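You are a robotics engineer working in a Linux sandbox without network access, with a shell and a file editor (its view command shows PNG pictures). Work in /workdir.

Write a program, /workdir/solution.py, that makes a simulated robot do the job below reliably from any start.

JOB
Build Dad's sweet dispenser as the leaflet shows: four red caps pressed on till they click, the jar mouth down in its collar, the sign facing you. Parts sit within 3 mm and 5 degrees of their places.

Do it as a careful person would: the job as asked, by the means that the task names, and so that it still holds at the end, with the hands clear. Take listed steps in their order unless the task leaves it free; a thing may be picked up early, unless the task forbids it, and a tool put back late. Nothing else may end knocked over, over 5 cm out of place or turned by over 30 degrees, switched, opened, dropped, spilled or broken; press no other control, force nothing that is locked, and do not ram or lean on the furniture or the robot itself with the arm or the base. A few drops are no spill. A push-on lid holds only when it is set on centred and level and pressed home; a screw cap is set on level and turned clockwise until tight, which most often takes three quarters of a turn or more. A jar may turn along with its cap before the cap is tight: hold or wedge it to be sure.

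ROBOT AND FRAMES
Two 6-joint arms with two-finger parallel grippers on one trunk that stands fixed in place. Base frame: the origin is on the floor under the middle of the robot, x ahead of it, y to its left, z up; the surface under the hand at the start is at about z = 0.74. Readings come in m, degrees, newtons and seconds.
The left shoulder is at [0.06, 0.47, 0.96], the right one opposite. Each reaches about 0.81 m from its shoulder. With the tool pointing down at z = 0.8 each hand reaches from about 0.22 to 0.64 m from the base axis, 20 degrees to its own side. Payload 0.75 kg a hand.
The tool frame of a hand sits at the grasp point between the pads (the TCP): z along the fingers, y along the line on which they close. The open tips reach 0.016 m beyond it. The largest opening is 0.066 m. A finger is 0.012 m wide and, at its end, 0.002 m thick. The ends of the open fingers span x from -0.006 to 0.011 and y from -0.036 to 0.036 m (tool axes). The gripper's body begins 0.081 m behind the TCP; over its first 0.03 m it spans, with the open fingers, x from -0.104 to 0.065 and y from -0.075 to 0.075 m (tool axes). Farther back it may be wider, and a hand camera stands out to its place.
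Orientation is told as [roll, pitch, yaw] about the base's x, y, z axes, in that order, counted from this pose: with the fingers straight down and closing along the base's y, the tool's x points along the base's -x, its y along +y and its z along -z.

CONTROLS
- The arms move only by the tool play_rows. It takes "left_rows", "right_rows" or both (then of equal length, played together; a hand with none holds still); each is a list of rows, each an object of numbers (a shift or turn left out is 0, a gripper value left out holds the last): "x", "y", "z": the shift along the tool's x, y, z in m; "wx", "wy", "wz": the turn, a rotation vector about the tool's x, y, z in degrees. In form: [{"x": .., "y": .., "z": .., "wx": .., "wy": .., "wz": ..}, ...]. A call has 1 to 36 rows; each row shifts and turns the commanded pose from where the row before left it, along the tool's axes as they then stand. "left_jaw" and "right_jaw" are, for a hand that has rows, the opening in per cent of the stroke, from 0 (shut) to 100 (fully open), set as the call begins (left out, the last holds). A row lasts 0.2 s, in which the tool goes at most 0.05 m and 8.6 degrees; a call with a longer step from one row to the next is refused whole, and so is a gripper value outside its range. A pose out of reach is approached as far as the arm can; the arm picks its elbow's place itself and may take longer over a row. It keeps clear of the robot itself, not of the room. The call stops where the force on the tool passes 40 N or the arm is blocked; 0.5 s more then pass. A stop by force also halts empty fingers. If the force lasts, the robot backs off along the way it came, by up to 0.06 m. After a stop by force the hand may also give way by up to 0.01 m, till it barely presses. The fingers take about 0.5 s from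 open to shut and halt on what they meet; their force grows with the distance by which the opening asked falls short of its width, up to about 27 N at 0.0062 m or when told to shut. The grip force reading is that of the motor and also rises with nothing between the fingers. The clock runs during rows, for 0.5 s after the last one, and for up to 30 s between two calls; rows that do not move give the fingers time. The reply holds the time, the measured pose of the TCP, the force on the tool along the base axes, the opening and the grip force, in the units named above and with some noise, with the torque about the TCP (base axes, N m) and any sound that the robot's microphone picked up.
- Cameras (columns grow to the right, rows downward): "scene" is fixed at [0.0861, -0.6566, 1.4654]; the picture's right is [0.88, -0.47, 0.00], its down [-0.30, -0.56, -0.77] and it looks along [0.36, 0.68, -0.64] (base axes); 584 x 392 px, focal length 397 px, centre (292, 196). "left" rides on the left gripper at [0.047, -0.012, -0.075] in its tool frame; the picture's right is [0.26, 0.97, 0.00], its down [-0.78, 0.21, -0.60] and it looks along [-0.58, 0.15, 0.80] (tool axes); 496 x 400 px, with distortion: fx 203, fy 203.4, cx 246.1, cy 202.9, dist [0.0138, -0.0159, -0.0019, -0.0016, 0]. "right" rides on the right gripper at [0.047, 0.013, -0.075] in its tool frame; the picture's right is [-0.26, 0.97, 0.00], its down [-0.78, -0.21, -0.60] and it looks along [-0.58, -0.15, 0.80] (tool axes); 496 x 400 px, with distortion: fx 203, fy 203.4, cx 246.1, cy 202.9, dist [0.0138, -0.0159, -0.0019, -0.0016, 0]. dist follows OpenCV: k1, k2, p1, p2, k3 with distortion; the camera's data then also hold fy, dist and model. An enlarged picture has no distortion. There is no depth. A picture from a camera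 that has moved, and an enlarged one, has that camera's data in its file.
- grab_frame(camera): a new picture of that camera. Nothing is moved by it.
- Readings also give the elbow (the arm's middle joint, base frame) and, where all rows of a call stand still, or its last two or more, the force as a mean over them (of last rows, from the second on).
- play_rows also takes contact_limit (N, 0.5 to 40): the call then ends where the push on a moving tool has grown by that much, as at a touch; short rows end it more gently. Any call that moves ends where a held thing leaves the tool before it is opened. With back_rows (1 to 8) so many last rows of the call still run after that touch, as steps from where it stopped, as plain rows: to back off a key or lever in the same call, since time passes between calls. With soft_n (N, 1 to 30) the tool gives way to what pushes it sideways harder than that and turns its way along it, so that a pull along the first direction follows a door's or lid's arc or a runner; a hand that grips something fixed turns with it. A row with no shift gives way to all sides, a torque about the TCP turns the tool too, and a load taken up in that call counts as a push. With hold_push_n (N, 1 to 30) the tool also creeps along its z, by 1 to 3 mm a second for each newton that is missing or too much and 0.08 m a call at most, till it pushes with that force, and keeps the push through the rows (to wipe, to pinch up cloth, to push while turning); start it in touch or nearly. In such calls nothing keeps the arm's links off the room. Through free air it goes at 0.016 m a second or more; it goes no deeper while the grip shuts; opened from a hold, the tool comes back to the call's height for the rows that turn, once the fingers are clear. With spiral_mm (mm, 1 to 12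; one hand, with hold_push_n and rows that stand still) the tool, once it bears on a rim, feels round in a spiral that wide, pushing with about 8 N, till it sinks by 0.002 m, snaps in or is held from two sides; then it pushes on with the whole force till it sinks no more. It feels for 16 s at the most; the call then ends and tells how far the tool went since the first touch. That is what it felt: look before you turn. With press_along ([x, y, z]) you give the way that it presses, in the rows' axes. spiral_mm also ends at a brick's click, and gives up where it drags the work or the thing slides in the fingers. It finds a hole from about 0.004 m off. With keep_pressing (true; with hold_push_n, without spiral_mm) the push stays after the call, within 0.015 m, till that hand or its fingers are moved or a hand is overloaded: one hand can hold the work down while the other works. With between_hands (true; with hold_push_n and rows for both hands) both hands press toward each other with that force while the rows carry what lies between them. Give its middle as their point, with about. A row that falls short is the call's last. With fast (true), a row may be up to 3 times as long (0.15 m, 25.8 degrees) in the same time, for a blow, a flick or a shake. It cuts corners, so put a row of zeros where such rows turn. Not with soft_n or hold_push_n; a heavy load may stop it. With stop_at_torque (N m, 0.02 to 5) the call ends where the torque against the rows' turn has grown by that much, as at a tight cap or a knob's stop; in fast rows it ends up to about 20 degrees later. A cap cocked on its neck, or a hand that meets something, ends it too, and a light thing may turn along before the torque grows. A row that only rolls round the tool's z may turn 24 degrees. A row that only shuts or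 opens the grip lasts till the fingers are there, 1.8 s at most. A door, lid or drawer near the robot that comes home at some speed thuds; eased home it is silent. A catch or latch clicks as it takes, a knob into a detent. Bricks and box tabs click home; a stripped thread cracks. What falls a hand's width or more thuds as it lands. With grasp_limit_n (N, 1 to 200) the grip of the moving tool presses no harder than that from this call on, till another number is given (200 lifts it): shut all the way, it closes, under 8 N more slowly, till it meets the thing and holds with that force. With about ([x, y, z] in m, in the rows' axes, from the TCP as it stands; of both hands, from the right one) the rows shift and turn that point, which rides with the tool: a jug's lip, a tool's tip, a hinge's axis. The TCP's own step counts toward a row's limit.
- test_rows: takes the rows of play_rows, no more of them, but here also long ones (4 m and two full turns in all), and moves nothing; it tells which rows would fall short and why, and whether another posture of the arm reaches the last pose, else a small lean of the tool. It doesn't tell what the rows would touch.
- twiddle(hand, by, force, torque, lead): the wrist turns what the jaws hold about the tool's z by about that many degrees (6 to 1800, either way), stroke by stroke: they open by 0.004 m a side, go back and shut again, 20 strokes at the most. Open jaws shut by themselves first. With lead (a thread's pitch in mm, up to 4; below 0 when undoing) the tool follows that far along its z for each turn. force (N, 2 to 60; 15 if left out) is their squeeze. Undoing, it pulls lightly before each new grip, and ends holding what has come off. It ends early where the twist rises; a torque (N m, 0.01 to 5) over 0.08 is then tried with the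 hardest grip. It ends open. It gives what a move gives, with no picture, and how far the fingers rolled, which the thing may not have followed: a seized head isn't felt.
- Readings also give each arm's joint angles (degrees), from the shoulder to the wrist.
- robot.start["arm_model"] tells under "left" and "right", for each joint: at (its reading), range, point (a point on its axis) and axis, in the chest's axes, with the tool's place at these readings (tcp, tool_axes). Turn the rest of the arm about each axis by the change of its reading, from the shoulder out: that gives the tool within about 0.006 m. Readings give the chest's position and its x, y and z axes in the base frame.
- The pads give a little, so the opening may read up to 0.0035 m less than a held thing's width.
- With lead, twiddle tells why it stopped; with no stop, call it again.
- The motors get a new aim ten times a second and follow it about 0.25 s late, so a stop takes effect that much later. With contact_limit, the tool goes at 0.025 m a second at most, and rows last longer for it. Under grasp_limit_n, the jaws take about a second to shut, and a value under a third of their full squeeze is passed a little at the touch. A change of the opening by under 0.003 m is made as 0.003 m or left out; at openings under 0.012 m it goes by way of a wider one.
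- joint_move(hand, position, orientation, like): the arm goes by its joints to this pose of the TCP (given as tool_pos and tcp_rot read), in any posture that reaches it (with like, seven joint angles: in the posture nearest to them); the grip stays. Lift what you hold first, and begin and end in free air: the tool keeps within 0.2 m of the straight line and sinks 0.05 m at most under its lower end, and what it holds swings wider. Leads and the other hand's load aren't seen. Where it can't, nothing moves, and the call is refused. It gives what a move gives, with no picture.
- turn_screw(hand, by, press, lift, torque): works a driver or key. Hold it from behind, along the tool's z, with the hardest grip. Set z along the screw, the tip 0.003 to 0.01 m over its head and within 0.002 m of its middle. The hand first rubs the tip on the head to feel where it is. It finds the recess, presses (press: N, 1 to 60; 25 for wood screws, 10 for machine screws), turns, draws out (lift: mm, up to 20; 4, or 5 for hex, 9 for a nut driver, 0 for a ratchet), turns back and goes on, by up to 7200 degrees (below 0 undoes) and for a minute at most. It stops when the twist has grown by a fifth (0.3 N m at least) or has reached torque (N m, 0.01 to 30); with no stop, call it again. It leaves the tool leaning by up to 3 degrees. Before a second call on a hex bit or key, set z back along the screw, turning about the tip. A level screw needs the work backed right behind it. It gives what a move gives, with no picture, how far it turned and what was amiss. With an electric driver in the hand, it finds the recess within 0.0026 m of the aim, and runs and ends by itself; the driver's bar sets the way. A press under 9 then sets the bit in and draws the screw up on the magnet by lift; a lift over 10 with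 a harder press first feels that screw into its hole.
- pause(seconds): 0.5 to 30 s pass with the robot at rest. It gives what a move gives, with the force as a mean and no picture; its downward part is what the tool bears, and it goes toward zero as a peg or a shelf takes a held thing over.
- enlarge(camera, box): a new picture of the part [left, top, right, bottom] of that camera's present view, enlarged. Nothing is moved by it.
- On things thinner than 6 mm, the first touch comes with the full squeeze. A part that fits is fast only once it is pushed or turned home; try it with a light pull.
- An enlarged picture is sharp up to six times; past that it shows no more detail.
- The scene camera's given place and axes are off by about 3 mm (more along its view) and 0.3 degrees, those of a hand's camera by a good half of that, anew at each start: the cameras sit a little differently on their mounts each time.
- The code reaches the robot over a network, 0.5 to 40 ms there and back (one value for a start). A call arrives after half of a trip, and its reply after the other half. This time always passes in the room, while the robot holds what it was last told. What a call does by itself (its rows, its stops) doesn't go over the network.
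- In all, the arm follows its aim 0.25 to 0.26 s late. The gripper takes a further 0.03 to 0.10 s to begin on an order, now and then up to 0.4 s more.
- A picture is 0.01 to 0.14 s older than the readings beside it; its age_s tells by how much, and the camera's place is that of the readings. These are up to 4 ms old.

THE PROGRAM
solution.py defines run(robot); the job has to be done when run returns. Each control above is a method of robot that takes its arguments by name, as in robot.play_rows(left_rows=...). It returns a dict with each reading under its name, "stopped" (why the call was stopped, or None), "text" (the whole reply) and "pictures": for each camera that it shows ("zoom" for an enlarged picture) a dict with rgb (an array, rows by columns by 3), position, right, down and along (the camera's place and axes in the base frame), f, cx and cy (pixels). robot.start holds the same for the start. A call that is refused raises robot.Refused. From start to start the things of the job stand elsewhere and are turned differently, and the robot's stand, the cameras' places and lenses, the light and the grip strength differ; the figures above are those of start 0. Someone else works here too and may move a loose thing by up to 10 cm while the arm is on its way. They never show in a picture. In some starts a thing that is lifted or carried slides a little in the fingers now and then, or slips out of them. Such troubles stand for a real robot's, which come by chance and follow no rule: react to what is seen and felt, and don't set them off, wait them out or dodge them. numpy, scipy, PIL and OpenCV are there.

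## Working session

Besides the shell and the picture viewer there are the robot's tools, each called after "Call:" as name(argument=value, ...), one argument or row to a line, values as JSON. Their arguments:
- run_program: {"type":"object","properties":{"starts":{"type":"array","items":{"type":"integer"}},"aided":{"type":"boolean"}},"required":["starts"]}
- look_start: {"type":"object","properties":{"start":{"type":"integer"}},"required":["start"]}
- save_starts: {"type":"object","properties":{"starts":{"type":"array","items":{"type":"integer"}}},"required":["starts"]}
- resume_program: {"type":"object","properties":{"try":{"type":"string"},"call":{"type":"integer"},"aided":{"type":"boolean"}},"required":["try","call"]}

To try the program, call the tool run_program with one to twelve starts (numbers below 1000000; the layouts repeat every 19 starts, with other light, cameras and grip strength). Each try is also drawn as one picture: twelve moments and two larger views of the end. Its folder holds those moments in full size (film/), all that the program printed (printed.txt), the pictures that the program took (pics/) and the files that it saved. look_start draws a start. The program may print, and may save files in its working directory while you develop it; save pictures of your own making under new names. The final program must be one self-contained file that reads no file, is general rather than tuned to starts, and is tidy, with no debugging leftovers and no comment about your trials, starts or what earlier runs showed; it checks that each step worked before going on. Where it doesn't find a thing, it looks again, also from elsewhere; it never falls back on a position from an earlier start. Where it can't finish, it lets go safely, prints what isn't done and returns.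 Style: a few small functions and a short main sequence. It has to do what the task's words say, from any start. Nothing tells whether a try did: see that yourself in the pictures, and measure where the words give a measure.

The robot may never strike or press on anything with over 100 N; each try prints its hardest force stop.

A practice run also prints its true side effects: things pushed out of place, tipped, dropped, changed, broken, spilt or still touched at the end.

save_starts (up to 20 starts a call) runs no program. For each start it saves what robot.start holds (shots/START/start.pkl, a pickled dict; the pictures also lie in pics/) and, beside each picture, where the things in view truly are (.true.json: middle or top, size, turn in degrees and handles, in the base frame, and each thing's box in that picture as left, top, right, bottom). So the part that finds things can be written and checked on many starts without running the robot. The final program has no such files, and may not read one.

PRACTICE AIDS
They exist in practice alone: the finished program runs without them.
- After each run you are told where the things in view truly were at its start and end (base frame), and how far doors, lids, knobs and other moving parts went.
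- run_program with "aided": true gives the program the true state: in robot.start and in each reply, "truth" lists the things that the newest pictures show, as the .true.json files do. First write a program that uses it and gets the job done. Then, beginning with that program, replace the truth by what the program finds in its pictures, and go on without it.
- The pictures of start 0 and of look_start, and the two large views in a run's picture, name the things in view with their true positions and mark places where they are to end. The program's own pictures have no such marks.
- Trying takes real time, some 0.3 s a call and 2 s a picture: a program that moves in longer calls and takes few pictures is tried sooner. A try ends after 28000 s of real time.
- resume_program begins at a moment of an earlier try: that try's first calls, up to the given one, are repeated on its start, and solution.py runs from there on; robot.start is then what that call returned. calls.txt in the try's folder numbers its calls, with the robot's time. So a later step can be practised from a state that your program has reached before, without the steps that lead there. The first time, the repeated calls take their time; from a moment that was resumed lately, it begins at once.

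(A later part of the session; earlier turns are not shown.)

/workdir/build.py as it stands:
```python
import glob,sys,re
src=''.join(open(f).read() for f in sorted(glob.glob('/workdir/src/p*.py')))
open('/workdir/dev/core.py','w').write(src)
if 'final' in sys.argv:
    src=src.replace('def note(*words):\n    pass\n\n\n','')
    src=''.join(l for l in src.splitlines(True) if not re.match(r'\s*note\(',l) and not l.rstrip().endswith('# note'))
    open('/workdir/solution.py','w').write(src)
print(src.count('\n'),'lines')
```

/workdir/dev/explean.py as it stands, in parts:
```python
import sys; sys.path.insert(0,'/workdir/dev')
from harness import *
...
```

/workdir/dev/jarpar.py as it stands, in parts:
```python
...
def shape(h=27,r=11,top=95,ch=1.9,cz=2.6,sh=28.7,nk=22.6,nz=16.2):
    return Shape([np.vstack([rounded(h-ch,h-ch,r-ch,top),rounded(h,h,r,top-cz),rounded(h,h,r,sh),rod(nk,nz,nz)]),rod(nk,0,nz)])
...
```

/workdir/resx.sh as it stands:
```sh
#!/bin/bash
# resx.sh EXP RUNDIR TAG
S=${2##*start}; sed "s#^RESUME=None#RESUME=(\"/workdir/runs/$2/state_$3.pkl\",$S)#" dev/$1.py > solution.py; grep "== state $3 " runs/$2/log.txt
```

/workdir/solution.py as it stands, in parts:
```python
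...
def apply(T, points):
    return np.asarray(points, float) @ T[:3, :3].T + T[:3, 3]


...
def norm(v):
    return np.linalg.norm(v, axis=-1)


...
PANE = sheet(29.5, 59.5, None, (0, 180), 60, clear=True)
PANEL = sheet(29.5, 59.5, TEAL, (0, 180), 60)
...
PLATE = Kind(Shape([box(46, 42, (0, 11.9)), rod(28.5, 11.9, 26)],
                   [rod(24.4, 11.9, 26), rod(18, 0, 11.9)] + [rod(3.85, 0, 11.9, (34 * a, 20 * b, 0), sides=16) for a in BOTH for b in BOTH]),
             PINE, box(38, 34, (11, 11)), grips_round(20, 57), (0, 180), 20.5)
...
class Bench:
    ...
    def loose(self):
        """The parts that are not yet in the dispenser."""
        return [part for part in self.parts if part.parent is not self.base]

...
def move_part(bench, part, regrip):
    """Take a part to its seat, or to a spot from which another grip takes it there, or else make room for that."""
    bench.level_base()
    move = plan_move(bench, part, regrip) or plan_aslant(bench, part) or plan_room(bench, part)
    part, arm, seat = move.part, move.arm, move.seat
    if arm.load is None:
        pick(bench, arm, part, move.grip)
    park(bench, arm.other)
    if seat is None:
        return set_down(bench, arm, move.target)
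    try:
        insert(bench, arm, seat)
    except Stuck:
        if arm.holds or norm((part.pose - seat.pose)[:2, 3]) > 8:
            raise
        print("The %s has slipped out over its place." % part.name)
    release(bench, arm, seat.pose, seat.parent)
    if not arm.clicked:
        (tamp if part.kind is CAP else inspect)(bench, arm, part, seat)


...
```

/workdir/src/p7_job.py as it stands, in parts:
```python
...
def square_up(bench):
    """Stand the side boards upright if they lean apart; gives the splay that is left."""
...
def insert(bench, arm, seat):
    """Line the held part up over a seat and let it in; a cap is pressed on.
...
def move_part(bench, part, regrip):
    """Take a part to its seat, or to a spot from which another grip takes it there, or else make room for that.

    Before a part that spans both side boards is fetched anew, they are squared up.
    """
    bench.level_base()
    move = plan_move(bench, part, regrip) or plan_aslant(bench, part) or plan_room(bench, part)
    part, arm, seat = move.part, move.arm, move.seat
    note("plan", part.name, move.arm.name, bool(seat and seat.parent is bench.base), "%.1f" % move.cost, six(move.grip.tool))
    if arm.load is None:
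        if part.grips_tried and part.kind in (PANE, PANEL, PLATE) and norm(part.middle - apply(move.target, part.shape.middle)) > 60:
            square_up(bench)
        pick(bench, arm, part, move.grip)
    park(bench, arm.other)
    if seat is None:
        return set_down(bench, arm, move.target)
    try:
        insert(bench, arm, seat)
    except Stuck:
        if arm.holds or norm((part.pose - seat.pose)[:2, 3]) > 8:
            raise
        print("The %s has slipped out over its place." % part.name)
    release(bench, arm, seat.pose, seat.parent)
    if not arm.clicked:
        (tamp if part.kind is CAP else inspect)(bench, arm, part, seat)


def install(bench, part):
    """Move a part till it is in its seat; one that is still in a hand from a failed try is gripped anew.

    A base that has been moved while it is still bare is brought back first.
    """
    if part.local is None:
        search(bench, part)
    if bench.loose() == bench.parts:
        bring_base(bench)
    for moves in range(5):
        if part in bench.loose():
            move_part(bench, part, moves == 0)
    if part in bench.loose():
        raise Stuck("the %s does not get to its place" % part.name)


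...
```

```bash
cd /workdir; python3 - <<'E'
import sys; sys.path.insert(0,'/workdir/dev'); from ed import sub
sub('p7_job.py','''    """Take a part to its seat, or to a spot from which another grip takes it there, or else make room for that.

    Before a part that spans both side boards is fetched anew, they are squared up.
    """
''','''    """Take a part to its seat, or to a spot from which another grip takes it there, or else make room for that."""
''')
sub('p7_job.py','''        if part.grips_tried and part.kind in (PANE, PANEL, PLATE) and norm(part.middle - apply(move.target, part.shape.middle)) > 60:
            square_up(bench)
''','')
sub('p7_job.py','''    A base that has been moved while it is still bare is brought back first.
    """''','''    A base that has been moved while it is still bare is brought back first.
    Before a part that spans both side boards is fetched a second time, they are squared up.
    """''')
sub('p7_job.py','''        if part in bench.loose():
            move_part(bench, part, moves == 0)
''','''        if part in bench.loose():
            if moves and part.kind in (PANE, PANEL, PLATE):
                square_up(bench)
            move_part(bench, part, moves == 0)
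''')
E
python3 build.py && ./resx.sh explean 059_start166 drum && python3 dev/drysol.py | tail -3; cp dev/explean.py solution.py
```

```text
2098 lines
== state drum call 314 time 622.4 527.5 cpu 52
== state top_plate call 585 time 0.0 0.0 cpu 14
TRUTH plate [] []
DONE
```

Call:
run_program(
  starts=[183,186,162,163,164,165,166,167],
  aided=true,
)

```text
start 183: the program ran to its end; ended at 1538 s after 721 calls; force stops 0; side effects: none; picture: runs/070_start183/film.png
truly, at the start (base frame, m): oak dispenser base middle [0.514, 0.015, 0.759], turned -94.0 degrees; sweet chute middle [0.495, 0.225, 0.765], turned -90.0 degrees; grooved side board middle [0.495, 0.34, 0.816], turned -90.0 degrees; grooved side board middle [0.495, 0.41, 0.816], turned -90.0 degrees; dosing drum middle [0.349, 0.257, 0.773], turned -90.0 degrees; dispenser panel middle [0.524, -0.275, 0.78], turned -89.0 degrees; acrylic pane middle [0.526, -0.367, 0.78], turned -89.0 degrees; collared top plate middle [0.335, -0.23, 0.759], turned 86.0 degrees; upturned glass jar middle [0.304, -0.333, 0.793], turned -69.0 degrees; sweet dish middle [0.35, 0.405, 0.755], turned -90.0 degrees; chalkboard sign middle [0.523, -0.183, 0.773], turned -89.0 degrees; dowel cap middle [0.452, -0.169, 0.754], turned -89.0 degrees; dowel cap middle [0.44, -0.285, 0.754], turned -62.0 degrees; dowel cap middle [0.453, -0.229, 0.754], turned -89.0 degrees; dowel cap middle [0.387, -0.306, 0.754], turned -75.0 degrees; fittings tray middle [0.419, -0.277, 0.751], turned -89.0 degrees
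truly, at the end (base frame, m): oak dispenser base middle [0.361, 0.017, 0.759], turned -89.0 degrees; sweet chute middle [0.385, 0.016, 0.789], turned -90.0 degrees; grooved side board middle [0.385, 0.051, 0.824], turned -90.0 degrees; grooved side board middle [0.386, -0.017, 0.824], turned 91.0 degrees; dosing drum middle [0.386, 0.01, 0.844], turned -90.0 degrees; dispenser panel middle [0.419, 0.017, 0.84], turned -90.0 degrees; acrylic pane middle [0.352, 0.016, 0.84], turned 90.0 degrees; collared top plate middle [0.386, 0.016, 0.883], turned -90.0 degrees; upturned glass jar middle [0.304, -0.333, 0.793], turned -69.0 degrees; sweet dish middle [0.349, 0.405, 0.755], turned -90.0 degrees; chalkboard sign middle [0.523, -0.184, 0.773], turned -89.0 degrees; dowel cap middle [0.452, -0.169, 0.754], turned -89.0 degrees; dowel cap middle [0.44, -0.285, 0.754], turned -62.0 degrees; dowel cap middle [0.453, -0.229, 0.754], turned -89.0 degrees; dowel cap middle [0.387, -0.306, 0.754], turned -75.0 degrees; woodwork tray middle [0.423, 0.31, 0.759], turned -90.0 degrees
Mishap: the base is not where it was

start 186: the program ran to its end; ended at 1855 s after 887 calls; force stops 0; side effects: none; picture: runs/070_start186/film.png
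truly, at the start (base frame, m): oak dispenser base middle [0.516, 0.011, 0.759], turned 15.0 degrees; sweet chute middle [0.545, 0.225, 0.765], turned -90.0 degrees; grooved side board middle [0.545, 0.34, 0.816], turned -90.0 degrees; grooved side board middle [0.545, 0.41, 0.816], turned -90.0 degrees; dosing drum middle [0.399, 0.257, 0.773], turned -90.0 degrees; dispenser panel middle [0.577, -0.282, 0.78], turned -94.0 degrees; acrylic pane middle [0.57, -0.374, 0.78], turned -94.0 degrees; collared top plate middle [0.403, -0.19, 0.759], turned -94.0 degrees; upturned glass jar middle [0.397, -0.275, 0.793], turned -4.0 degrees; sweet dish middle [0.419, 0.377, 0.755], turned -20.0 degrees; chalkboard sign middle [0.583, -0.19, 0.773], turned -94.0 degrees; dowel cap middle [0.514, -0.169, 0.754], turned -94.0 degrees; dowel cap middle [0.462, -0.299, 0.754], turned -12.0 degrees; dowel cap middle [0.51, -0.229, 0.754], turned -94.0 degrees; dowel cap middle [0.506, -0.289, 0.754], turned -94.0 degrees; fittings tray middle [0.472, -0.275, 0.751], turned -94.0 degrees
truly, at the end (base frame, m): oak dispenser base middle [0.37, 0.012, 0.759], turned -92.0 degrees; sweet chute middle [0.394, 0.012, 0.789], turned -92.0 degrees; grooved side board middle [0.393, -0.022, 0.824], turned 88.0 degrees; grooved side board middle [0.396, 0.046, 0.824], turned -92.0 degrees; dosing drum middle [0.395, 0.005, 0.844], turned -92.0 degrees; acrylic pane middle [0.361, 0.013, 0.84], turned -92.0 degrees; collared top plate middle [0.395, 0.012, 0.883], turned 88.0 degrees; upturned glass jar middle [0.396, -0.274, 0.793], turned -4.0 degrees; sweet dish middle [0.419, 0.377, 0.755], turned -20.0 degrees; chalkboard sign middle [0.583, -0.188, 0.773], turned -94.0 degrees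; dowel cap middle [0.514, -0.168, 0.754], turned -94.0 degrees; dowel cap middle [0.462, -0.298, 0.754], turned -12.0 degrees; dowel cap middle [0.51, -0.228, 0.754], turned -94.0 degrees; woodwork tray middle [0.475, 0.31, 0.759], turned -90.0 degrees
Mishap: the base is not where it was

start 162: the program ran to its end; ended at 1513 s after 723 calls; force stops 0; side effects: none; picture: runs/070_start162/film.png
truly, at the start (base frame, m): oak dispenser base middle [0.604, -0.049, 0.759], turned -93.0 degrees; sweet chute middle [0.598, 0.178, 0.765], turned -88.0 degrees; grooved side board middle [0.595, 0.293, 0.816], turned -88.0 degrees; grooved side board middle [0.593, 0.363, 0.816], turned -88.0 degrees; dosing drum middle [0.451, 0.207, 0.773], turned -88.0 degrees; dispenser panel middle [0.63, -0.32, 0.78], turned -90.0 degrees; acrylic pane middle [0.63, -0.412, 0.78], turned -90.0 degrees; collared top plate middle [0.45, -0.24, 0.759], turned -90.0 degrees; upturned glass jar middle [0.454, -0.411, 0.793], turned 96.0 degrees; sweet dish middle [0.453, 0.324, 0.755], turned -139.0 degrees; chalkboard sign middle [0.63, -0.228, 0.773], turned -90.0 degrees; dowel cap middle [0.56, -0.212, 0.754], turned -90.0 degrees; dowel cap middle [0.486, -0.32, 0.754], turned -112.0 degrees; dowel cap middle [0.56, -0.272, 0.754], turned -90.0 degrees; dowel cap middle [0.523, -0.356, 0.754], turned 116.0 degrees; woodwork tray middle [0.525, 0.261, 0.759], turned -88.0 degrees
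truly, at the end (base frame, m): oak dispenser base middle [0.412, -0.002, 0.759], turned -93.0 degrees; sweet chute middle [0.437, -0.003, 0.789], turned -93.0 degrees; grooved side board middle [0.435, -0.037, 0.824], turned 87.0 degrees; grooved side board middle [0.439, 0.031, 0.824], turned -92.0 degrees; dosing drum middle [0.436, -0.009, 0.844], turned -93.0 degrees; acrylic pane middle [0.403, -0.002, 0.84], turned -93.0 degrees; collared top plate middle [0.436, -0.004, 0.883], turned 87.0 degrees; upturned glass jar middle [0.453, -0.411, 0.793], turned 96.0 degrees; sweet dish middle [0.453, 0.324, 0.755], turned -139.0 degrees; chalkboard sign middle [0.629, -0.228, 0.773], turned -90.0 degrees; dowel cap middle [0.559, -0.212, 0.754], turned -90.0 degrees; dowel cap middle [0.485, -0.32, 0.754], turned -112.0 degrees; dowel cap middle [0.559, -0.272, 0.754], turned -90.0 degrees; dowel cap middle [0.522, -0.356, 0.754], turned 116.0 degrees
Mishap: the acrylic pane forces the side boards apart

start 163: the program ran to its end; ended at 2433 s after 1255 calls; force stops 0; side effects: cd window is still touched; picture: runs/070_start163/film.png
truly, at the start (base frame, m): oak dispenser base middle [0.458, -0.021, 0.759], turned 79.0 degrees; sweet chute middle [0.496, 0.178, 0.765], turned -89.0 degrees; grooved side board middle [0.494, 0.293, 0.816], turned -89.0 degrees; grooved side board middle [0.493, 0.363, 0.816], turned -89.0 degrees; dosing drum middle [0.35, 0.209, 0.773], turned -89.0 degrees; dispenser panel middle [0.53, -0.32, 0.78], turned -90.0 degrees; acrylic pane middle [0.53, -0.412, 0.78], turned -90.0 degrees; collared top plate middle [0.35, -0.24, 0.759], turned -90.0 degrees; upturned glass jar middle [0.343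, -0.339, 0.793], turned -40.0 degrees; sweet dish middle [0.366, 0.368, 0.755], turned -70.0 degrees; chalkboard sign middle [0.53, -0.228, 0.773], turned -90.0 degrees; dowel cap middle [0.46, -0.212, 0.754], turned -90.0 degrees; dowel cap middle [0.413, -0.379, 0.754], turned 141.0 degrees; dowel cap middle [0.46, -0.272, 0.754], turned -90.0 degrees; dowel cap middle [0.459, -0.371, 0.754], turned -73.0 degrees; fittings tray middle [0.425, -0.32, 0.751], turned -90.0 degrees
truly, at the end (base frame, m): oak dispenser base middle [0.363, -0.003, 0.759], turned -90.0 degrees; sweet chute middle [0.388, -0.002, 0.789], turned -90.0 degrees; grooved side board middle [0.388, 0.031, 0.824], turned -90.0 degrees; grooved side board middle [0.388, -0.037, 0.824], turned 90.0 degrees; dosing drum middle [0.388, -0.011, 0.844], turned -90.0 degrees; dispenser panel middle [0.552, -0.319, 0.78], turned -88.0 degrees; acrylic pane middle [0.552, -0.4, 0.791], turned 33.0 degrees; collared top plate middle [0.366, -0.246, 0.759], turned -88.0 degrees; upturned glass jar middle [0.363, -0.346, 0.793], turned -38.0 degrees; sweet dish middle [0.366, 0.368, 0.755], turned -70.0 degrees; dowel cap middle [0.475, -0.214, 0.754], turned -88.0 degrees; dowel cap middle [0.435, -0.383, 0.754], turned 143.0 degrees; dowel cap middle [0.478, -0.274, 0.754], turned -88.0 degrees; dowel cap middle [0.48, -0.373, 0.754], turned -71.0 degrees; fittings tray middle [0.445, -0.323, 0.751], turned -88.0 degrees; napkin middle [0.942, -0.373, 0.762], its own corners [[0.914, -0.273, 0.741], [0.955, -0.397, 0.741], [0.961, -0.477, 0.741], [0.885, -0.309, 0.741]], 24% lying open
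Mishap: the left side board has not come up with the hand
Mishap: the acrylic pane does not go in
Mishap: the acrylic pane does not go in
Mishap: the acrylic pane has turned in the fingers
Mishap: the acrylic pane does not go in
Mishap: the acrylic pane has turned in the fingers
Mishap: the acrylic pane does not go in
Mishap: the fittings tray is not where it was
e Stuck("the %s is not where it was" % seat.parent.name, seat.parent)
core.Stuck: the fittings tray is not where it was

start 164: the program ran to its end; ended at 1345 s after 661 calls; force stops 0; side effects: none; picture: runs/070_start164/film.png
truly, at the start (base frame, m): oak dispenser base middle [0.514, 0.015, 0.759], turned -94.0 degrees; sweet chute middle [0.495, 0.225, 0.765], turned -90.0 degrees; grooved side board middle [0.495, 0.34, 0.816], turned -90.0 degrees; grooved side board middle [0.495, 0.41, 0.816], turned -90.0 degrees; dosing drum middle [0.349, 0.257, 0.773], turned -90.0 degrees; dispenser panel middle [0.524, -0.275, 0.78], turned -89.0 degrees; acrylic pane middle [0.526, -0.367, 0.78], turned -89.0 degrees; collared top plate middle [0.335, -0.23, 0.759], turned 86.0 degrees; upturned glass jar middle [0.304, -0.333, 0.793], turned -69.0 degrees; sweet dish middle [0.35, 0.405, 0.755], turned -90.0 degrees; chalkboard sign middle [0.523, -0.183, 0.773], turned -89.0 degrees; dowel cap middle [0.452, -0.169, 0.754], turned -89.0 degrees; dowel cap middle [0.44, -0.285, 0.754], turned -62.0 degrees; dowel cap middle [0.453, -0.229, 0.754], turned -89.0 degrees; dowel cap middle [0.387, -0.306, 0.754], turned -75.0 degrees; fittings tray middle [0.419, -0.277, 0.751], turned -89.0 degrees
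truly, at the end (base frame, m): oak dispenser base middle [0.36, 0.014, 0.759], turned -90.0 degrees; sweet chute middle [0.386, 0.014, 0.789], turned -89.0 degrees; grooved side board middle [0.385, 0.048, 0.824], turned -90.0 degrees; grooved side board middle [0.385, -0.02, 0.824], turned 90.0 degrees; dosing drum middle [0.386, 0.008, 0.844], turned -90.0 degrees; dispenser panel middle [0.419, 0.015, 0.84], turned -90.0 degrees; acrylic pane middle [0.352, 0.015, 0.84], turned 90.0 degrees; collared top plate middle [0.385, 0.015, 0.883], turned -90.0 degrees; upturned glass jar middle [0.305, -0.333, 0.793], turned -69.0 degrees; sweet dish middle [0.35, 0.405, 0.755], turned -90.0 degrees; chalkboard sign middle [0.523, -0.183, 0.773], turned -89.0 degrees; dowel cap middle [0.453, -0.168, 0.754], turned -89.0 degrees; dowel cap middle [0.441, -0.285, 0.754], turned -62.0 degrees; dowel cap middle [0.454, -0.228, 0.754], turned -89.0 degrees; dowel cap middle [0.387, -0.306, 0.754], turned -75.0 degrees; woodwork tray middle [0.425, 0.31, 0.759], turned -90.0 degrees
Mishap: the base is not where it was

start 165: the program ran to its end; ended at 1102 s after 528 calls; force stops 0; side effects: none; picture: runs/070_start165/film.png
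truly, at the start (base frame, m): oak dispenser base middle [0.519, 0.018, 0.759], turned -76.0 degrees; sweet chute middle [0.546, 0.23, 0.765], turned -90.0 degrees; grooved side board middle [0.546, 0.345, 0.816], turned -90.0 degrees; grooved side board middle [0.545, 0.415, 0.816], turned -90.0 degrees; dosing drum middle [0.4, 0.262, 0.773], turned -90.0 degrees; dispenser panel middle [0.58, -0.27, 0.78], turned -90.0 degrees; acrylic pane middle [0.58, -0.362, 0.78], turned -90.0 degrees; collared top plate middle [0.425, -0.217, 0.759], turned -136.0 degrees; upturned glass jar middle [0.358, -0.377, 0.793], turned -109.0 degrees; sweet dish middle [0.434, 0.393, 0.755], turned 18.0 degrees; chalkboard sign middle [0.58, -0.178, 0.773], turned -90.0 degrees; dowel cap middle [0.51, -0.162, 0.754], turned -90.0 degrees; dowel cap middle [0.435, -0.367, 0.754], turned 148.0 degrees; dowel cap middle [0.51, -0.222, 0.754], turned -90.0 degrees; dowel cap middle [0.478, -0.338, 0.754], turned -23.0 degrees; fittings tray middle [0.475, -0.27, 0.751], turned -90.0 degrees
truly, at the end (base frame, m): oak dispenser base middle [0.369, 0.015, 0.759], turned -89.0 degrees; sweet chute middle [0.394, 0.015, 0.789], turned -89.0 degrees; grooved side board middle [0.393, 0.051, 0.824], turned -89.0 degrees; grooved side board middle [0.394, -0.022, 0.824], turned 91.0 degrees; dosing drum middle [0.394, 0.004, 0.845], turned -89.0 degrees; dispenser panel middle [0.579, -0.27, 0.78], turned -90.0 degrees; acrylic pane middle [0.36, 0.014, 0.839], turned -89.0 degrees; collared top plate middle [0.424, -0.217, 0.759], turned -136.0 degrees; upturned glass jar middle [0.357, -0.377, 0.793], turned -109.0 degrees; sweet dish middle [0.434, 0.393, 0.755], turned 18.0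 degrees; chalkboard sign middle [0.579, -0.178, 0.773], turned -90.0 degrees; dowel cap middle [0.509, -0.162, 0.754], turned -90.0 degrees; dowel cap middle [0.434, -0.367, 0.754], turned 148.0 degrees; dowel cap middle [0.509, -0.222, 0.754], turned -90.0 degrees; dowel cap middle [0.477, -0.338, 0.754], turned -23.0 degrees; fittings tray middle [0.474, -0.27, 0.751], turned -90.0 degrees
Mishap: the base is not where it was
Mishap: the acrylic pane does not stand as planned
Mishap: the acrylic pane does not stand as planned
Mishap: the fingers missed the acrylic pane
Mishap: the fingers missed the acrylic pane
Mishap: the fingers missed the acrylic pane
Mishap: the fingers missed the acrylic pane
496, in grasp
    raise Stuck("the fingers missed the %s" % thing.name)
core.Stuck: the fingers missed the acrylic pane

start 166: the program ran to its end; ended at 1457 s after 721 calls; force stops 0; side effects: none; picture: runs/070_start166/film.png
truly, at the start (base frame, m): oak dispenser base middle [0.414, -0.008, 0.759], turned -171.0 degrees; sweet chute middle [0.447, 0.175, 0.765], turned -89.0 degrees; grooved side board middle [0.446, 0.29, 0.816], turned -89.0 degrees; grooved side board middle [0.446, 0.36, 0.816], turned -89.0 degrees; dosing drum middle [0.301, 0.206, 0.773], turned -89.0 degrees; dispenser panel middle [0.48, -0.32, 0.78], turned -90.0 degrees; acrylic pane middle [0.48, -0.412, 0.78], turned -90.0 degrees; collared top plate middle [0.3, -0.24, 0.759], turned -90.0 degrees; upturned glass jar middle [0.314, -0.44, 0.793], turned 1.0 degrees; sweet dish middle [0.288, 0.329, 0.755], turned 9.0 degrees; chalkboard sign middle [0.48, -0.228, 0.773], turned -90.0 degrees; dowel cap middle [0.41, -0.212, 0.754], turned -90.0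 degrees; dowel cap middle [0.376, -0.392, 0.754], turned -114.0 degrees; dowel cap middle [0.41, -0.272, 0.754], turned -90.0 degrees; dowel cap middle [0.372, -0.329, 0.754], turned 36.0 degrees; fittings tray middle [0.375, -0.32, 0.751], turned -90.0 degrees
truly, at the end (base frame, m): oak dispenser base middle [0.363, -0.007, 0.759], turned -91.0 degrees; sweet chute middle [0.388, -0.007, 0.789], turned -91.0 degrees; grooved side board middle [0.389, 0.027, 0.824], turned -91.0 degrees; grooved side board middle [0.387, -0.041, 0.824], turned 89.0 degrees; dosing drum middle [0.388, -0.013, 0.844], turned -91.0 degrees; dispenser panel middle [0.422, -0.007, 0.84], turned -91.0 degrees; acrylic pane middle [0.354, -0.006, 0.84], turned 89.0 degrees; collared top plate middle [0.388, -0.007, 0.883], turned 89.0 degrees; upturned glass jar middle [0.315, -0.44, 0.793], turned 1.0 degrees; sweet dish middle [0.289, 0.329, 0.755], turned 9.0 degrees; chalkboard sign middle [0.481, -0.228, 0.773], turned -90.0 degrees; dowel cap middle [0.411, -0.212, 0.754], turned -90.0 degrees; dowel cap middle [0.377, -0.392, 0.754], turned -113.0 degrees; dowel cap middle [0.411, -0.272, 0.754], turned -90.0 degrees; dowel cap middle [0.373, -0.329, 0.754], turned 36.0 degrees; fittings tray middle [0.376, -0.32, 0.751], turned -90.0 degrees
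Mishap: the acrylic pane forces the side boards apart
Mishap: the acrylic pane does not stand as planned
Mishap: the acrylic pane does not stand as planned

start 167: the program ran to its end; ended at 1913 s after 940 calls; force stops 0; side effects: none; picture: runs/070_start167/film.png
truly, at the start (base frame, m): oak dispenser base middle [0.516, 0.011, 0.759], turned 15.0 degrees; sweet chute middle [0.545, 0.225, 0.765], turned -90.0 degrees; grooved side board middle [0.545, 0.34, 0.816], turned -90.0 degrees; grooved side board middle [0.545, 0.41, 0.816], turned -90.0 degrees; dosing drum middle [0.399, 0.257, 0.773], turned -90.0 degrees; dispenser panel middle [0.577, -0.282, 0.78], turned -94.0 degrees; acrylic pane middle [0.57, -0.374, 0.78], turned -94.0 degrees; collared top plate middle [0.403, -0.19, 0.759], turned -94.0 degrees; upturned glass jar middle [0.397, -0.275, 0.793], turned -4.0 degrees; sweet dish middle [0.419, 0.377, 0.755], turned -20.0 degrees; chalkboard sign middle [0.583, -0.19, 0.773], turned -94.0 degrees; dowel cap middle [0.514, -0.169, 0.754], turned -94.0 degrees; dowel cap middle [0.462, -0.299, 0.754], turned -12.0 degrees; dowel cap middle [0.51, -0.229, 0.754], turned -94.0 degrees; dowel cap middle [0.506, -0.289, 0.754], turned -94.0 degrees; fittings tray middle [0.472, -0.275, 0.751], turned -94.0 degrees
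truly, at the end (base frame, m): oak dispenser base middle [0.367, 0.014, 0.759], turned -91.0 degrees; sweet chute middle [0.393, 0.013, 0.789], turned -91.0 degrees; grooved side board middle [0.393, 0.048, 0.824], turned -92.0 degrees; grooved side board middle [0.391, -0.02, 0.824], turned 88.0 degrees; dosing drum middle [0.392, 0.007, 0.844], turned -92.0 degrees; acrylic pane middle [0.359, 0.015, 0.84], turned -92.0 degrees; collared top plate middle [0.392, 0.014, 0.883], turned 88.0 degrees; upturned glass jar middle [0.396, -0.275, 0.793], turned -4.0 degrees; sweet dish middle [0.419, 0.377, 0.755], turned -20.0 degrees; chalkboard sign middle [0.582, -0.19, 0.773], turned -94.0 degrees; dowel cap middle [0.513, -0.169, 0.754], turned -94.0 degrees; dowel cap middle [0.461, -0.299, 0.754], turned -12.0 degrees; dowel cap middle [0.509, -0.229, 0.754], turned -94.0 degrees; dowel cap middle [0.505, -0.289, 0.754], turned -94.0 degrees; woodwork tray middle [0.475, 0.31, 0.759], turned -90.0 degrees
Mishap: the acrylic pane forces the side boards apart
Mishap: the acrylic pane does not go in
Mishap: the acrylic pane does not go in
```

```bash
cd /workdir; cp solution_066.py solution.py; f(){ sed -n '/== state drum/,$p' runs/070_start$1/log.txt | grep -v "creep\|in hand\|lowest\|  align \[[89]" | sed -e "s/('dispen[^)]*), //; s/, ('collar[^)]*)//" | cut -c1-170; }; f 165 | head -110
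```

```text
== state drum call 328 time 710.4 576.4 cpu 58
#328 plan acrylic pane right True 2.3 [   8.1    0.    54.5   -0.  -150.    -0. ]
#337 grasp acrylic pane [-0.4 -1.7  3.4  0.5 -0.   0.1]
#338  gap 3.0 4 [-0.  -0.4  0.2]
#340  lifted acrylic pane [9.2] 1.0
#344  watch 2 8.9 [-3.3 -0.6  5.1  0.   1.9 -0. ] at [  0.1 -11.   95.6   1.2   1.6   0. ] rise 96.6
#345   lower 72.0 [-0.3  1.6 74.5  0.2  0.6 -0. ]
#347  watch 2 9.2 [ 2.8  0.7 -6.3  0.2 -2.  -0.1] at [ 2.   1.7 81.5  0.  -1.6  0.2] rise 82.3
INJECT
#348   lower 70.0 [-7.6 -0.2 72.2  0.1 -0.2 -0.2]
#357   lower 60.5 [-6.9 -0.4 62.8  0.2  0.1 -0.3]
#358   lower 60.5 [-7.3  1.1 63.2  0.1  0.5  0. ]
#359   lower 56.0 [-2.3  1.  59.8  0.3  0.5 -0.4]
#360   lower 53.0 [-0.9  0.9 55.6  0.2  0.2 -0.4]
#362   align [6.5 6.5] [ 0.5 -0.3  0.2 -0.  -0.  -0.2]
#362   align [7.2 7.2] [-1.1  0.6  0.7  0.   0.3 -0.1]
#362  watch 2 8.4 [ 0.2  0.1 -0.6  0.1  0.3  0. ] at [ 1.4  3.3 55.9  0.   0.7 -3.8] rise 56.2
#364   align [6.7 6.7] [ 0.6  0.4 -0.1 -0.   0.   0.8]
#364   align [7.2 7.4] [-2.  -0.3  1.6 -0.1  0.2  0. ]
#364  splay [7.5 0.9 1.3] [ 9.  -0.   4.2] [7.3 2.1 1.4] [ 9.  -0.2  4.3] [8.6 2.4 4.2]
TRUTH splay 4.2 [([0.394, 0.052, 0.824], 2), ([0.394, -0.019, 0.824], 0)] [('acryli', [0.362, 0.014, 0.895], -94.0, 0)]
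BLIND
#380   align [5.8 5.8] [0. 0. 0. 0. 0. 0.]
#380   align [6.8 6.8] [ 0.1 -0.5  0.7 -0.2  0.1 -0.2]
#380  watch 2 8.6 [-0.1 -0.   0.3 -0.  -0.4 -0.1] at [ 0.7  1.6 27.8  0.1 -0.4 -4.4] rise 28.0
#382   align [5.9 6. ] [0. 0. 0. 0. 0. 0.]
#382   align [6.6 6.4] [ 0.4 -0.9 -0.  -0.2  0.  -0.1]
#382  splay [6.5 0.5 0.8] [6.8 1.3 3.6] [6.3 2.3 1. ] [8.8 0.2 6.3] [8.6 1.2 6.3]
TRUTH splay 6.5 [([0.393, 0.053, 0.824], 3), ([0.394, -0.018, 0.824], 0)] [('acryli', [0.361, 0.015, 0.867], -94.0, 0)]
BLIND
#388   align [7.  7.3] [0.6 0.1 0.5 0.1 0.9 0.3]
#388   align [6.4 6.2] [ 1.8  2.1  1.5  0.3 -0.2 -0.2]
#388  splay [7.  0.8 0.3] [7.2 0.8 2.8] [6.3 3.2 1. ] [8.7 0.8 7.7] [7.8 3.  7.3]
TRUTH splay 8.4 [([0.393, 0.053, 0.824], 3), ([0.394, -0.02, 0.824], 1)] [('acryli', [0.36, 0.015, 0.838], -90.0, 4)]
#391   align [7.8 7.7] [ 2.   1.9  1.3  0.3 -0.4 -0.1]
#394  splay [8.5 0.6 2.1] [8.5 0.8 3.6] [8.4 0.8 2.6] [9.2 0.6 7.8] [9.1 0.8 7.5]
#397   align [7. 7.] [-0.6  0.4  0.1  0.3  0.  -0.1]
#402   peg [-1.  -0.4] 4.8
#402   peg [-1.  -0.4] 4.8
#402   peg [-1.  -0.4] 4.8
#402   peg [-1.  -0.4] 4.8
#402   peg [-1.  -0.4] 4.8
#402   peg [-1.  -0.4] 4.8
#407   align [7.7 7.7] [ 5.1 -0.6  0.8 -0.1 -0.7 -0.3]
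#410   align [7.9 7.9] [ 1.7  1.8  1.1  0.4 -0.3  0.2]
#410  splay [8.5 2.  1.8] [9.1 2.3 5.3] [9.1 3.2 4.7] [9.1 1.9 5.8] [9.  2.8 5.1]
#413   align [6.  6.1] [0. 0. 0. 0. 0. 0.]
#413 STUCK the base is not where it was
#426   find base 0.91 [367.8  18.4 771.5   0.5   0.7 -88.5] [0.  9.1 9.1 9.1]
#426 plan acrylic pane left True 2.1 [ -0.9   0.   65.9   0.  160.    0. ]
#429   look acrylic pane 9.5 [ 2.3 -6.5 -0.1  0.8 -0.   3. ]
#429 STUCK the acrylic pane does not stand as planned
#436 plan acrylic pane left True 1.9 [  4.4   0.   55.8 177.3   0.   31.3]
#438   look acrylic pane 9.4 [-3.4  7.8 -0.  -0.2 -0.  -2.4]
#438 STUCK the acrylic pane does not stand as planned
#451   find woodwork tray 0.97 [471.9 320.2 739.9  -0.    0.  -88.9] [0.  9.7 9.7 9.7]
#451   find dish 0.86 [429.5 398.  746.2   0.   -0.1  -0.1] [0.  8.6 8.6 8.6]
#458   find fittings tray 0.96 [ 476.4 -265.6  741.    -0.5    0.2  -89.5] [0.  9.6 9.6 9.6]
#458   find back panel 0.94 [ 581.7 -265.4  750.2   -0.5    0.2  -89.6] [0.  9.1 9.4 9.2 3. ]
#458   find sign 0.93 [ 580.5 -173.3  750.    -0.5    0.2  -89.8] [0.  9.3 9.3]
#458   find acrylic pane 0.67 [ 585.3 -356.5  750.4   -0.4    0.2  -88.4] [0.  6.  5.9 6.7]
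#458   find top plate 0.96 [ 426.  -212.4  746.     0.     0.    44.8] [0.  9.5 9.6 9.5]
#458   find cap 1 0.87 [ 480.4 -333.3  746.     0.    -0.    -0. ] [0.  8.7 8.7 8.7]
#458   find cap 2 0.87 [ 437.4 -362.7  746.     0.     0.    -0. ] [0.  8.7 8.7 8.7]
#458   find cap 3 0.86 [ 511.5 -217.6  746.     0.    -0.     0. ] [0.  8.6 8.6 8.6]
#458   find cap 4 0.85 [ 511.  -157.5  746.     0.    -0.     0. ] [0.  8.5 8.5 8.5]
#458   find jar 0.90 [ 361.  -373.2  746.1    0.    -0.2   73.6] [0.  9.  8.9 8.9]
#465   find base 0.96 [368.1  18.9 770.    0.   -0.1 -88.1] [0.  9.6 9.6 9.6]
#465 plan acrylic pane right True 2.5 [  2.9   0.   57.5 173.9   0.  -46.6]
#472 grasp acrylic pane [ 0.5 -0.2 -0.4 -0.  -0.2  0.2]
#473  gap 0.0 4 [ 0.3  0.5 -0.2]
#475 STUCK the fingers missed the acrylic pane
#483 plan acrylic pane right True 3.2 [-17.6   0.   55.8 177.3   0.   31.3]
#489 grasp acrylic pane [-0.7  0.6 -0.4  0.  -0.1 -0.1]
#490  gap 0.0 4 [-0.1 -1.1 -1.4]
#492 STUCK the fingers missed the acrylic pane
#500 plan acrylic pane right True 3.9 [  -4.4    0.    55.8   -0.  -160.    -0. ]
#507 grasp acrylic pane [ 0.2  1.3  0.4 -0.3  0.1  0.1]
#508  gap 0.0 4 [ 0.4  0.1 -0.3]
#510 STUCK the fingers missed the acrylic pane
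#518 plan acrylic pane right True 4.4 [   8.1    0.    54.5   -0.  -150.    -0. ]
#525 grasp acrylic pane [ 1.8  0.5  0.6 -0.   0.1 -0.1]
#526  gap 0.0 4 [-0.1 -0.4 -0.3]
#528 STUCK the fingers missed the acrylic pane
Traceback (most recent call last):
  File "solution.py", line 42, in run
    st['left']=1; persist(b,install,pane); save_state('acrylic_pane'); truth('pane')
                  ~~~~~~~^^^^^^^^^^^^^^^^
  File "/workdir/dev/core.py", line 2068, in persist
    raise trouble
  File "/workdir/dev/core.py", line 2063, in persist
    return step(bench, *parts)
  File "/workdir/dev/core.py", line 1942, in install
    move_part(bench, part, moves == 0)
    ~~~~~~~~~^^^^^^^^^^^^^^^^^^^^^^^^^
  File "/workdir/dev/core.py", line 1913, in move_part
    pick(bench, arm, part, move.grip)
    ~~~~^^^^^^^^^^^^^^^^^^^^^^^^^^^^^
  File "/workdir/dev/core.py", line 1518, in pick
    grasp(bench, arm, part, grip, min(FULL_GAP, grip.width + 16))
    ~~~~~^^^^^^^^^^^^^^^^^^^^^^^^^^^^^^^^^^^^^^^^^^^^^^^^^^^^^^^^
  File "/workdir/dev/core.py", line 1496, in grasp
    raise Stuck("the fingers missed the %s" % thing.name)
core.Stuck: the fingers missed the acrylic pane
```

```bash
cd /workdir; f(){ sed -n '/== state drum/,$p' runs/070_start$1/log.txt | grep -v "creep\|in hand\|lowest\|  align \[[89]\| find " | sed -e "s/('dispen[^)]*), //; s/, ('collar[^)]*)//" | cut -c1-170; }; f 163 | head -120
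```

```text
== state drum call 353 time 677.0 579.9 cpu 61
#353 plan acrylic pane right True 1.6 [-17.6   0.   55.8 177.3   0.   31.3]
#361 grasp acrylic pane [-1.1 -0.5 -0.4 -0.  -0.1  0.1]
#362  gap 2.7 4 [-0.6 -0.3 -0.1]
#364  lifted acrylic pane [9.6] 1.0
#369  watch 2 8.7 [-0.9 -0.   3.2  0.2 -1.7 -0. ] at [-4.7 14.8 98.2 -0.3  2.3  0.9] rise 99.4
#370   lower 72.0 [-1.3 -6.7 73.  -0.1 -0.1 -0.5]
#372  watch 2 8.9 [-0.  -0.1  1.2 -0.1 -5.2 -0.1] at [-5.7 -6.9 70.8 -0.3  5.  -0.5] rise 73.4
INJECT
#373   lower 70.0 [ 7.   0.3 67.9 -0.2  0.2 -0.3]
#385   lower 60.5 [ 6.8  0.7 58.1  0.1  0.2 -0.2]
#386   lower 60.5 [ 8.6  3.2 59.  -0.  -0.1  0. ]
#387   lower 56.0 [ 4.6  1.9 60.4 -0.5 -0.8  0.1]
#388   lower 53.0 [ 5.   2.2 60.5 -0.5 -1.1  0. ]
#390   align [6.2 7.3] [-1.4 -0.  -0.7  0.1 -0.9  0.2]
#390   align [7.5 7.5] [-2.1  0.4  3.3  0.6  0.3  0.3]
#390  watch 2 8.1 [-1.4  0.2  0.9  0.1 -0.4 -0.1] at [-2.1 -1.1 59.2 -0.6 -2.  -4.4] rise 60.3
#393   lower 72.0 [-0.1 -0.2 73.6 -0.2 -0.4 -0.2]
#395  watch 2 7.5 [-1.1  0.3 -1.5  0.1  1.8  0.1] at [ 3.6 -0.5 74.9  0.2 -1.3 -0.2] rise 75.5
#397  splay [ 9.3 -0.4  0.6] [ 9.2 -0.4  0.6] [8.8 2.3 0.5] [ 7.4 -0.5  3.9] [6.7 2.8 4.1]
TRUTH splay 0.1 [([0.388, 0.031, 0.824], 0), ([0.388, -0.037, 0.824], 0)] [('acryli', [0.354, 0.003, 0.914], 89.0, 1)]
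BLIND
INJECT
#398   lower 70.0 [ 7.1 -0.7 67.4  0.1  0.2 -0.1]
#409   lower 60.5 [ 8.7  0.4 57.6  0.2  0.1  0.1]
#410   lower 60.5 [ 9.3  2.2 57.6  0.  -0.2  0.1]
#411   lower 56.0 [ 4.8  1.7 60.9 -0.2 -0.9  0. ]
#412   lower 53.0 [ 5.6  1.6 61.4 -0.3 -1.2 -0.1]
#414   align [6.6 6.5] [ 0.3  0.1  0.6  0.  -0.3 -0.1]
#414   align [7.3 7.2] [-0.6 -1.   0.9 -0.2  0.1 -0. ]
#414  watch 2 7.6 [ 1.3  0.1 -0.3  0.1 -1.4 -0.2] at [ 3.  -1.4 60.8 -0.3 -0.1 -4.1] rise 60.9
#419   align [6.8 6.7] [ 0.1 -0.2  0.1  0.1 -0.   0. ]
#419   align [7.3 7.1] [-1.8  1.  -0.7  0.   0.4 -0.2]
#419  watch 2 7.8 [ 0.5 -0.2 -0.4 -0.2 -0.6 -0.2] at [ 6.  -4.  67.1 -0.8  0.1 -4.4] rise 67.1
#420   lower 72.0 [ 1.2 -1.4 70.8 -0.2 -0.1 -0.2]
#422   align [6.8 6.7] [ 0.3 -0.4  0.1 -0.1 -0.1  0.2]
#422   align [7.4 7.3] [-1.9  0.8 -0.4  0.1  0.4 -0.2]
#422  watch 2 8.3 [ 0.3  0.1 -0.3  0.  -0.6  0. ] at [ 1.  -1.7 70.9 -0.3  0.3 -0. ] rise 71.1
#424   align [6.7 6.6] [ 0.4  0.2 -0.2  0.  -0.   0.4]
#424   align [7.3 7.1] [-2.1  1.  -0.1  0.1  0.4 -0.1]
#424  splay [7.6 1.7 0.4] [9.1 2.7 3.2] [7.9 2.7 1.1] [9.1 2.6 3.4] [8.9 2.7 3.4]
TRUTH splay 5.9 [([0.388, 0.035, 0.824], 3), ([0.388, -0.037, 0.824], 0)] [('acryli', [0.355, 0.001, 0.911], 89.0, 1)]
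BLIND
INJECT
#425   lower 70.0 [ 6.3  0.2 69.2 -0.1  0.2 -0.1]
#436   lower 60.5 [ 7.3 -0.2 58.7 -0.2  0.2 -0.3]
#437   lower 60.5 [ 7.8  3.2 58.7  0.2 -0.1  0.1]
#438   lower 56.0 [ 3.7  1.7 59.9 -0.3 -0.8  0.1]
#439   lower 53.0 [ 6.1  1.7 60.7 -0.3 -1.1  0.1]
#441   align [5.9 6.7] [-2.2 -0.  -1.7  0.1 -1.4  0.2]
#441   align [7.1 7.1] [-3.   0.7  0.7  0.5  0.8  0.1]
#441  watch 2 8.2 [-0.3 -0.1  1.6  0.   0.7 -0.1] at [-0.9 -1.5 60.1 -0.7 -3.2 -3.7] rise 61.8
#444   lower 72.0 [-1.   0.7 73.4 -0.1 -0.5 -0.2]
#446   align [6. 9.] [3.2 0.6 0.5 0.2 1.4 0.5]
#446  watch 2 8.5 [ 0.5 -0.  -0.2 -0.1  0.9 -0. ] at [ 6.5  0.7 73.8 -0.   0.1 -0.8] rise 73.8
#448  splay [ 9.2 -1.2  1.4] [ 9.1 -1.   1.4] [8.8 1.2 1.4] [ 9.1 -1.   1.4] [8.3 3.6 1.4]
TRUTH splay 0.2 [([0.388, 0.031, 0.824], 0), ([0.388, -0.037, 0.824], 0)] [('acryli', [0.353, 0.004, 0.913], 88.0, 1)]
BLIND
INJECT
#449   lower 70.0 [ 7.1  0.2 69.1  0.   0.2 -0.1]
#461   lower 60.5 [ 6.1  0.5 59.1 -0.1 -0.1 -0.3]
#462   lower 60.5 [ 8.1  3.2 59.3  0.2 -0.1 -0. ]
#463   lower 56.0 [ 3.3  0.8 60.3 -0.3 -0.7  0.1]
#464   lower 53.0 [ 3.   0.5 60.5 -0.5 -1.   0.1]
#466   align [6.9 7.3] [-0.3 -0.   0.5  0.  -0.5 -0.1]
#466  watch 2 8.3 [ 0.2  0.1 -1.5 -0.1 -2.4  0. ] at [-2.7 -2.3 60.5 -0.7  0.6 -4. ] rise 60.8
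#471  watch 2 8.7 [ 0.1 -0.1  2.2  0.1  2.  -0. ] at [ 1.3 -1.9 64.4 -0.7 -0.9 -4.4] rise 64.9
#472   lower 72.0 [ 0.2 -0.5 72.3 -0.4 -0.6 -0.2]
#474  watch 2 8.8 [-0.   0.2 -0.2  0.2 -0.2 -0. ] at [-0.3 -1.  72.6 -0.2 -0.3 -0.1] rise 72.8
#476  splay [ 9.2  0.8 -1.2] [ 9.1  0.9 -1.3] [ 8.3  5.4 -1.3] [7.3 0.7 4.1] [6.3 4.3 4.5]
TRUTH splay -0.4 [([0.388, 0.031, 0.824], 0), ([0.388, -0.036, 0.824], 0)] [('acryli', [0.355, -0.003, 0.912], 89.0, 1)]
BLIND
INJECT
#477   lower 70.0 [ 7.   1.2 68.9 -0.1  0.1 -0.3]
#490   lower 60.5 [ 6.5  0.3 60.5 -0.  -0.  -0.2]
#491   lower 60.5 [ 9.2  2.5 60.1  0.  -0.4  0.2]
#492   lower 56.0 [ 4.2  0.7 60.3 -0.4 -0.7  0.1]
#493   lower 53.0 [ 4.5  0.9 60.7 -0.4 -0.9  0.1]
#495   align [6.8 6.9] [ 0.1 -0.1  0.7  0.2 -0.3 -0.1]
#495   align [7.5 7.4] [-1.4 -0.7  0.2 -0.2  0.3 -0.1]
#495  watch 2 7.9 [ 0.1 -0.  -0.5 -0.2 -0.8 -0.2] at [ 0.7 -2.5 59.9 -0.5 -0.4 -3.9] rise 60.1
#498   lower 72.0 [ 0.4 -0.4 71.4 -0.4 -0.  -0.1]
#500   align [7.  6.8] [0.7 0.1 0.6 0.  0.1 0.1]
#500   align [7.7 7.1] [-0.2  0.   0.1 -0.2  0.2 -0.1]
#500  watch 2 8.2 [ 0.2  0.1  0.8  0.2  0.2 -0. ] at [ 1.7 -1.  69.8 -0.  -0.1  0.2] rise 69.9
#502   align [6.9 6.9] [ 0.2 -0.1 -0.2 -0.1 -0.   0.2]
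#502   align [7.7 7.1] [-0.3  0.  -0.2 -0.3  0.2 -0.1]
#502  splay [ 7.6  2.8 -0.9] [8.9 2.9 1.9] [8.8 3.  1.8] [8.7 1.4 3.8] [8.4 3.3 3.3]
TRUTH splay 4.9 [([0.388, 0.034, 0.824], 2), ([0.388, -0.037, 0.824], 1)] [('acryli', [0.354, -0.001, 0.911], 89.0, 1)]
BLIND
INJECT
#503   lower 70.0 [ 8.1 -0.2 68.4 -0.2 -0.  -0.4]
#516   lower 60.5 [ 6.6 -1.3 58.   0.2  0.1 -0.1]
#517   lower 60.5 [ 8.3  2.5 58.7  0.1 -0.2 -0.1]
#518   lower 56.0 [ 3.8  2.7 58.8 -0.3 -0.6  0.1]
#519   lower 53.0 [ 3.6  2.7 59.1 -0.4 -0.8  0. ]
#521   align [7.2 8.1] [-1.7 -0.  -2.  -0.3 -0.8  0.5]
#521  watch 2 7.7 [ 0.7 -0.1  2.6  0.1  0.1 -0.1] at [-0.2  0.9 61.1 -0.6 -2.1 -4.9] rise 62.2
#524   lower 80.0 [-1.5  0.4 82.6 -0.1 -0.4  0. ]
#524 STUCK the acrylic pane does not go in
#531 plan acrylic pane right False 6.6 [-22.3   0.1  61.9 174.3  -1.7  43.1]
#533  watch 1 9.8 [-0.8 -0.1 -3.  -0.2 -0.5  0.2] at [-10.5  -1.5  31.9  -0.3   0.2   0.3] rise 32.0
#534   lower 24.0 [-0.3 -1.5 23.5 -0.5 -0.   0.2]
#535  watch 1 9.8 [-0.2  0.1 -1.4 -0.1 -0.6  0.2] at [-1.  -1.8 24.7 -0.6  0.6 -0.1] rise 25.0
#550  watch 1 9.2 [-0.5  0.2 -2.6 -0.1  4.4  0.1] at [ 1.2 -0.5 12.2 -0.2 -4.3 -0. ] rise 14.4
#553   lower 24.0 [ 3.6 -0.8 19.9 -0.5 -0.6  0.1]
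#554  watch 1 9.7 [ 0.7 -0.3  3.3  0.   2.2  0.1] at [ 7.7 -0.4 17.1 -0.4 -2.7  0.1] rise 18.6
TRUTH splay 0.0 [([0.388, 0.031, 0.824], 0), ([0.388, -0.037, 0.824], 0)] [('acryli', [0.53, -0.419, 0.796], -90.0, 4)]
BLIND
#573  watch 1 9.6 [ 0.1  0.3 -4.1  0.1  1.3  0.1] at [-2.5  0.2  9.3  0.2 -1.6  0.1] rise 10.2
TRUTH splay 0.0 [([0.388, 0.031, 0.824], 0), ([0.388, -0.037, 0.824], 0)] [('acryli', [0.531, -0.41, 0.784], -90.0, 1)]
BLIND
#588  watch 1 9.2 [ 0.4  0.3 -2.9  0.3  2.2  0. ] at [ 1.6 -0.5  8.   0.1 -3.8  0.3] rise 10.0
#591  watch 1 9.5 [ 0.1  0.4 -2.3 -0.  -1.7  0. ] at [-0.5 -0.3 11.4  0.1 -2.3  0.5] rise 12.5
#592   lower 24.0 [-0.4  0.4 21.3 -0.1 -0.4  0.3]
#593  watch 1 9.7 [ 0.3 -0.4  4.4 -0.1 -3.1 -0.1] at [-0.6  0.3 15.9 -0.2  2.8  0.2] rise 17.3
TRUTH splay 0.0 [([0.388, 0.031, 0.824], 0), ([0.388, -0.037, 0.824], 0)] [('acryli', [0.532, -0.415, 0.791], -90.0, 2)]
BLIND
#607  watch 1 9.7 [-0.6  0.1 -1.6 -0.   2.4 -0. ] at [-0.2  0.  10.8 -0.4  0.7  0.1] rise 11.2
#610   lower 24.0 [ 0.7 -2.6 19.5 -0.4  0.  -0. ]
```

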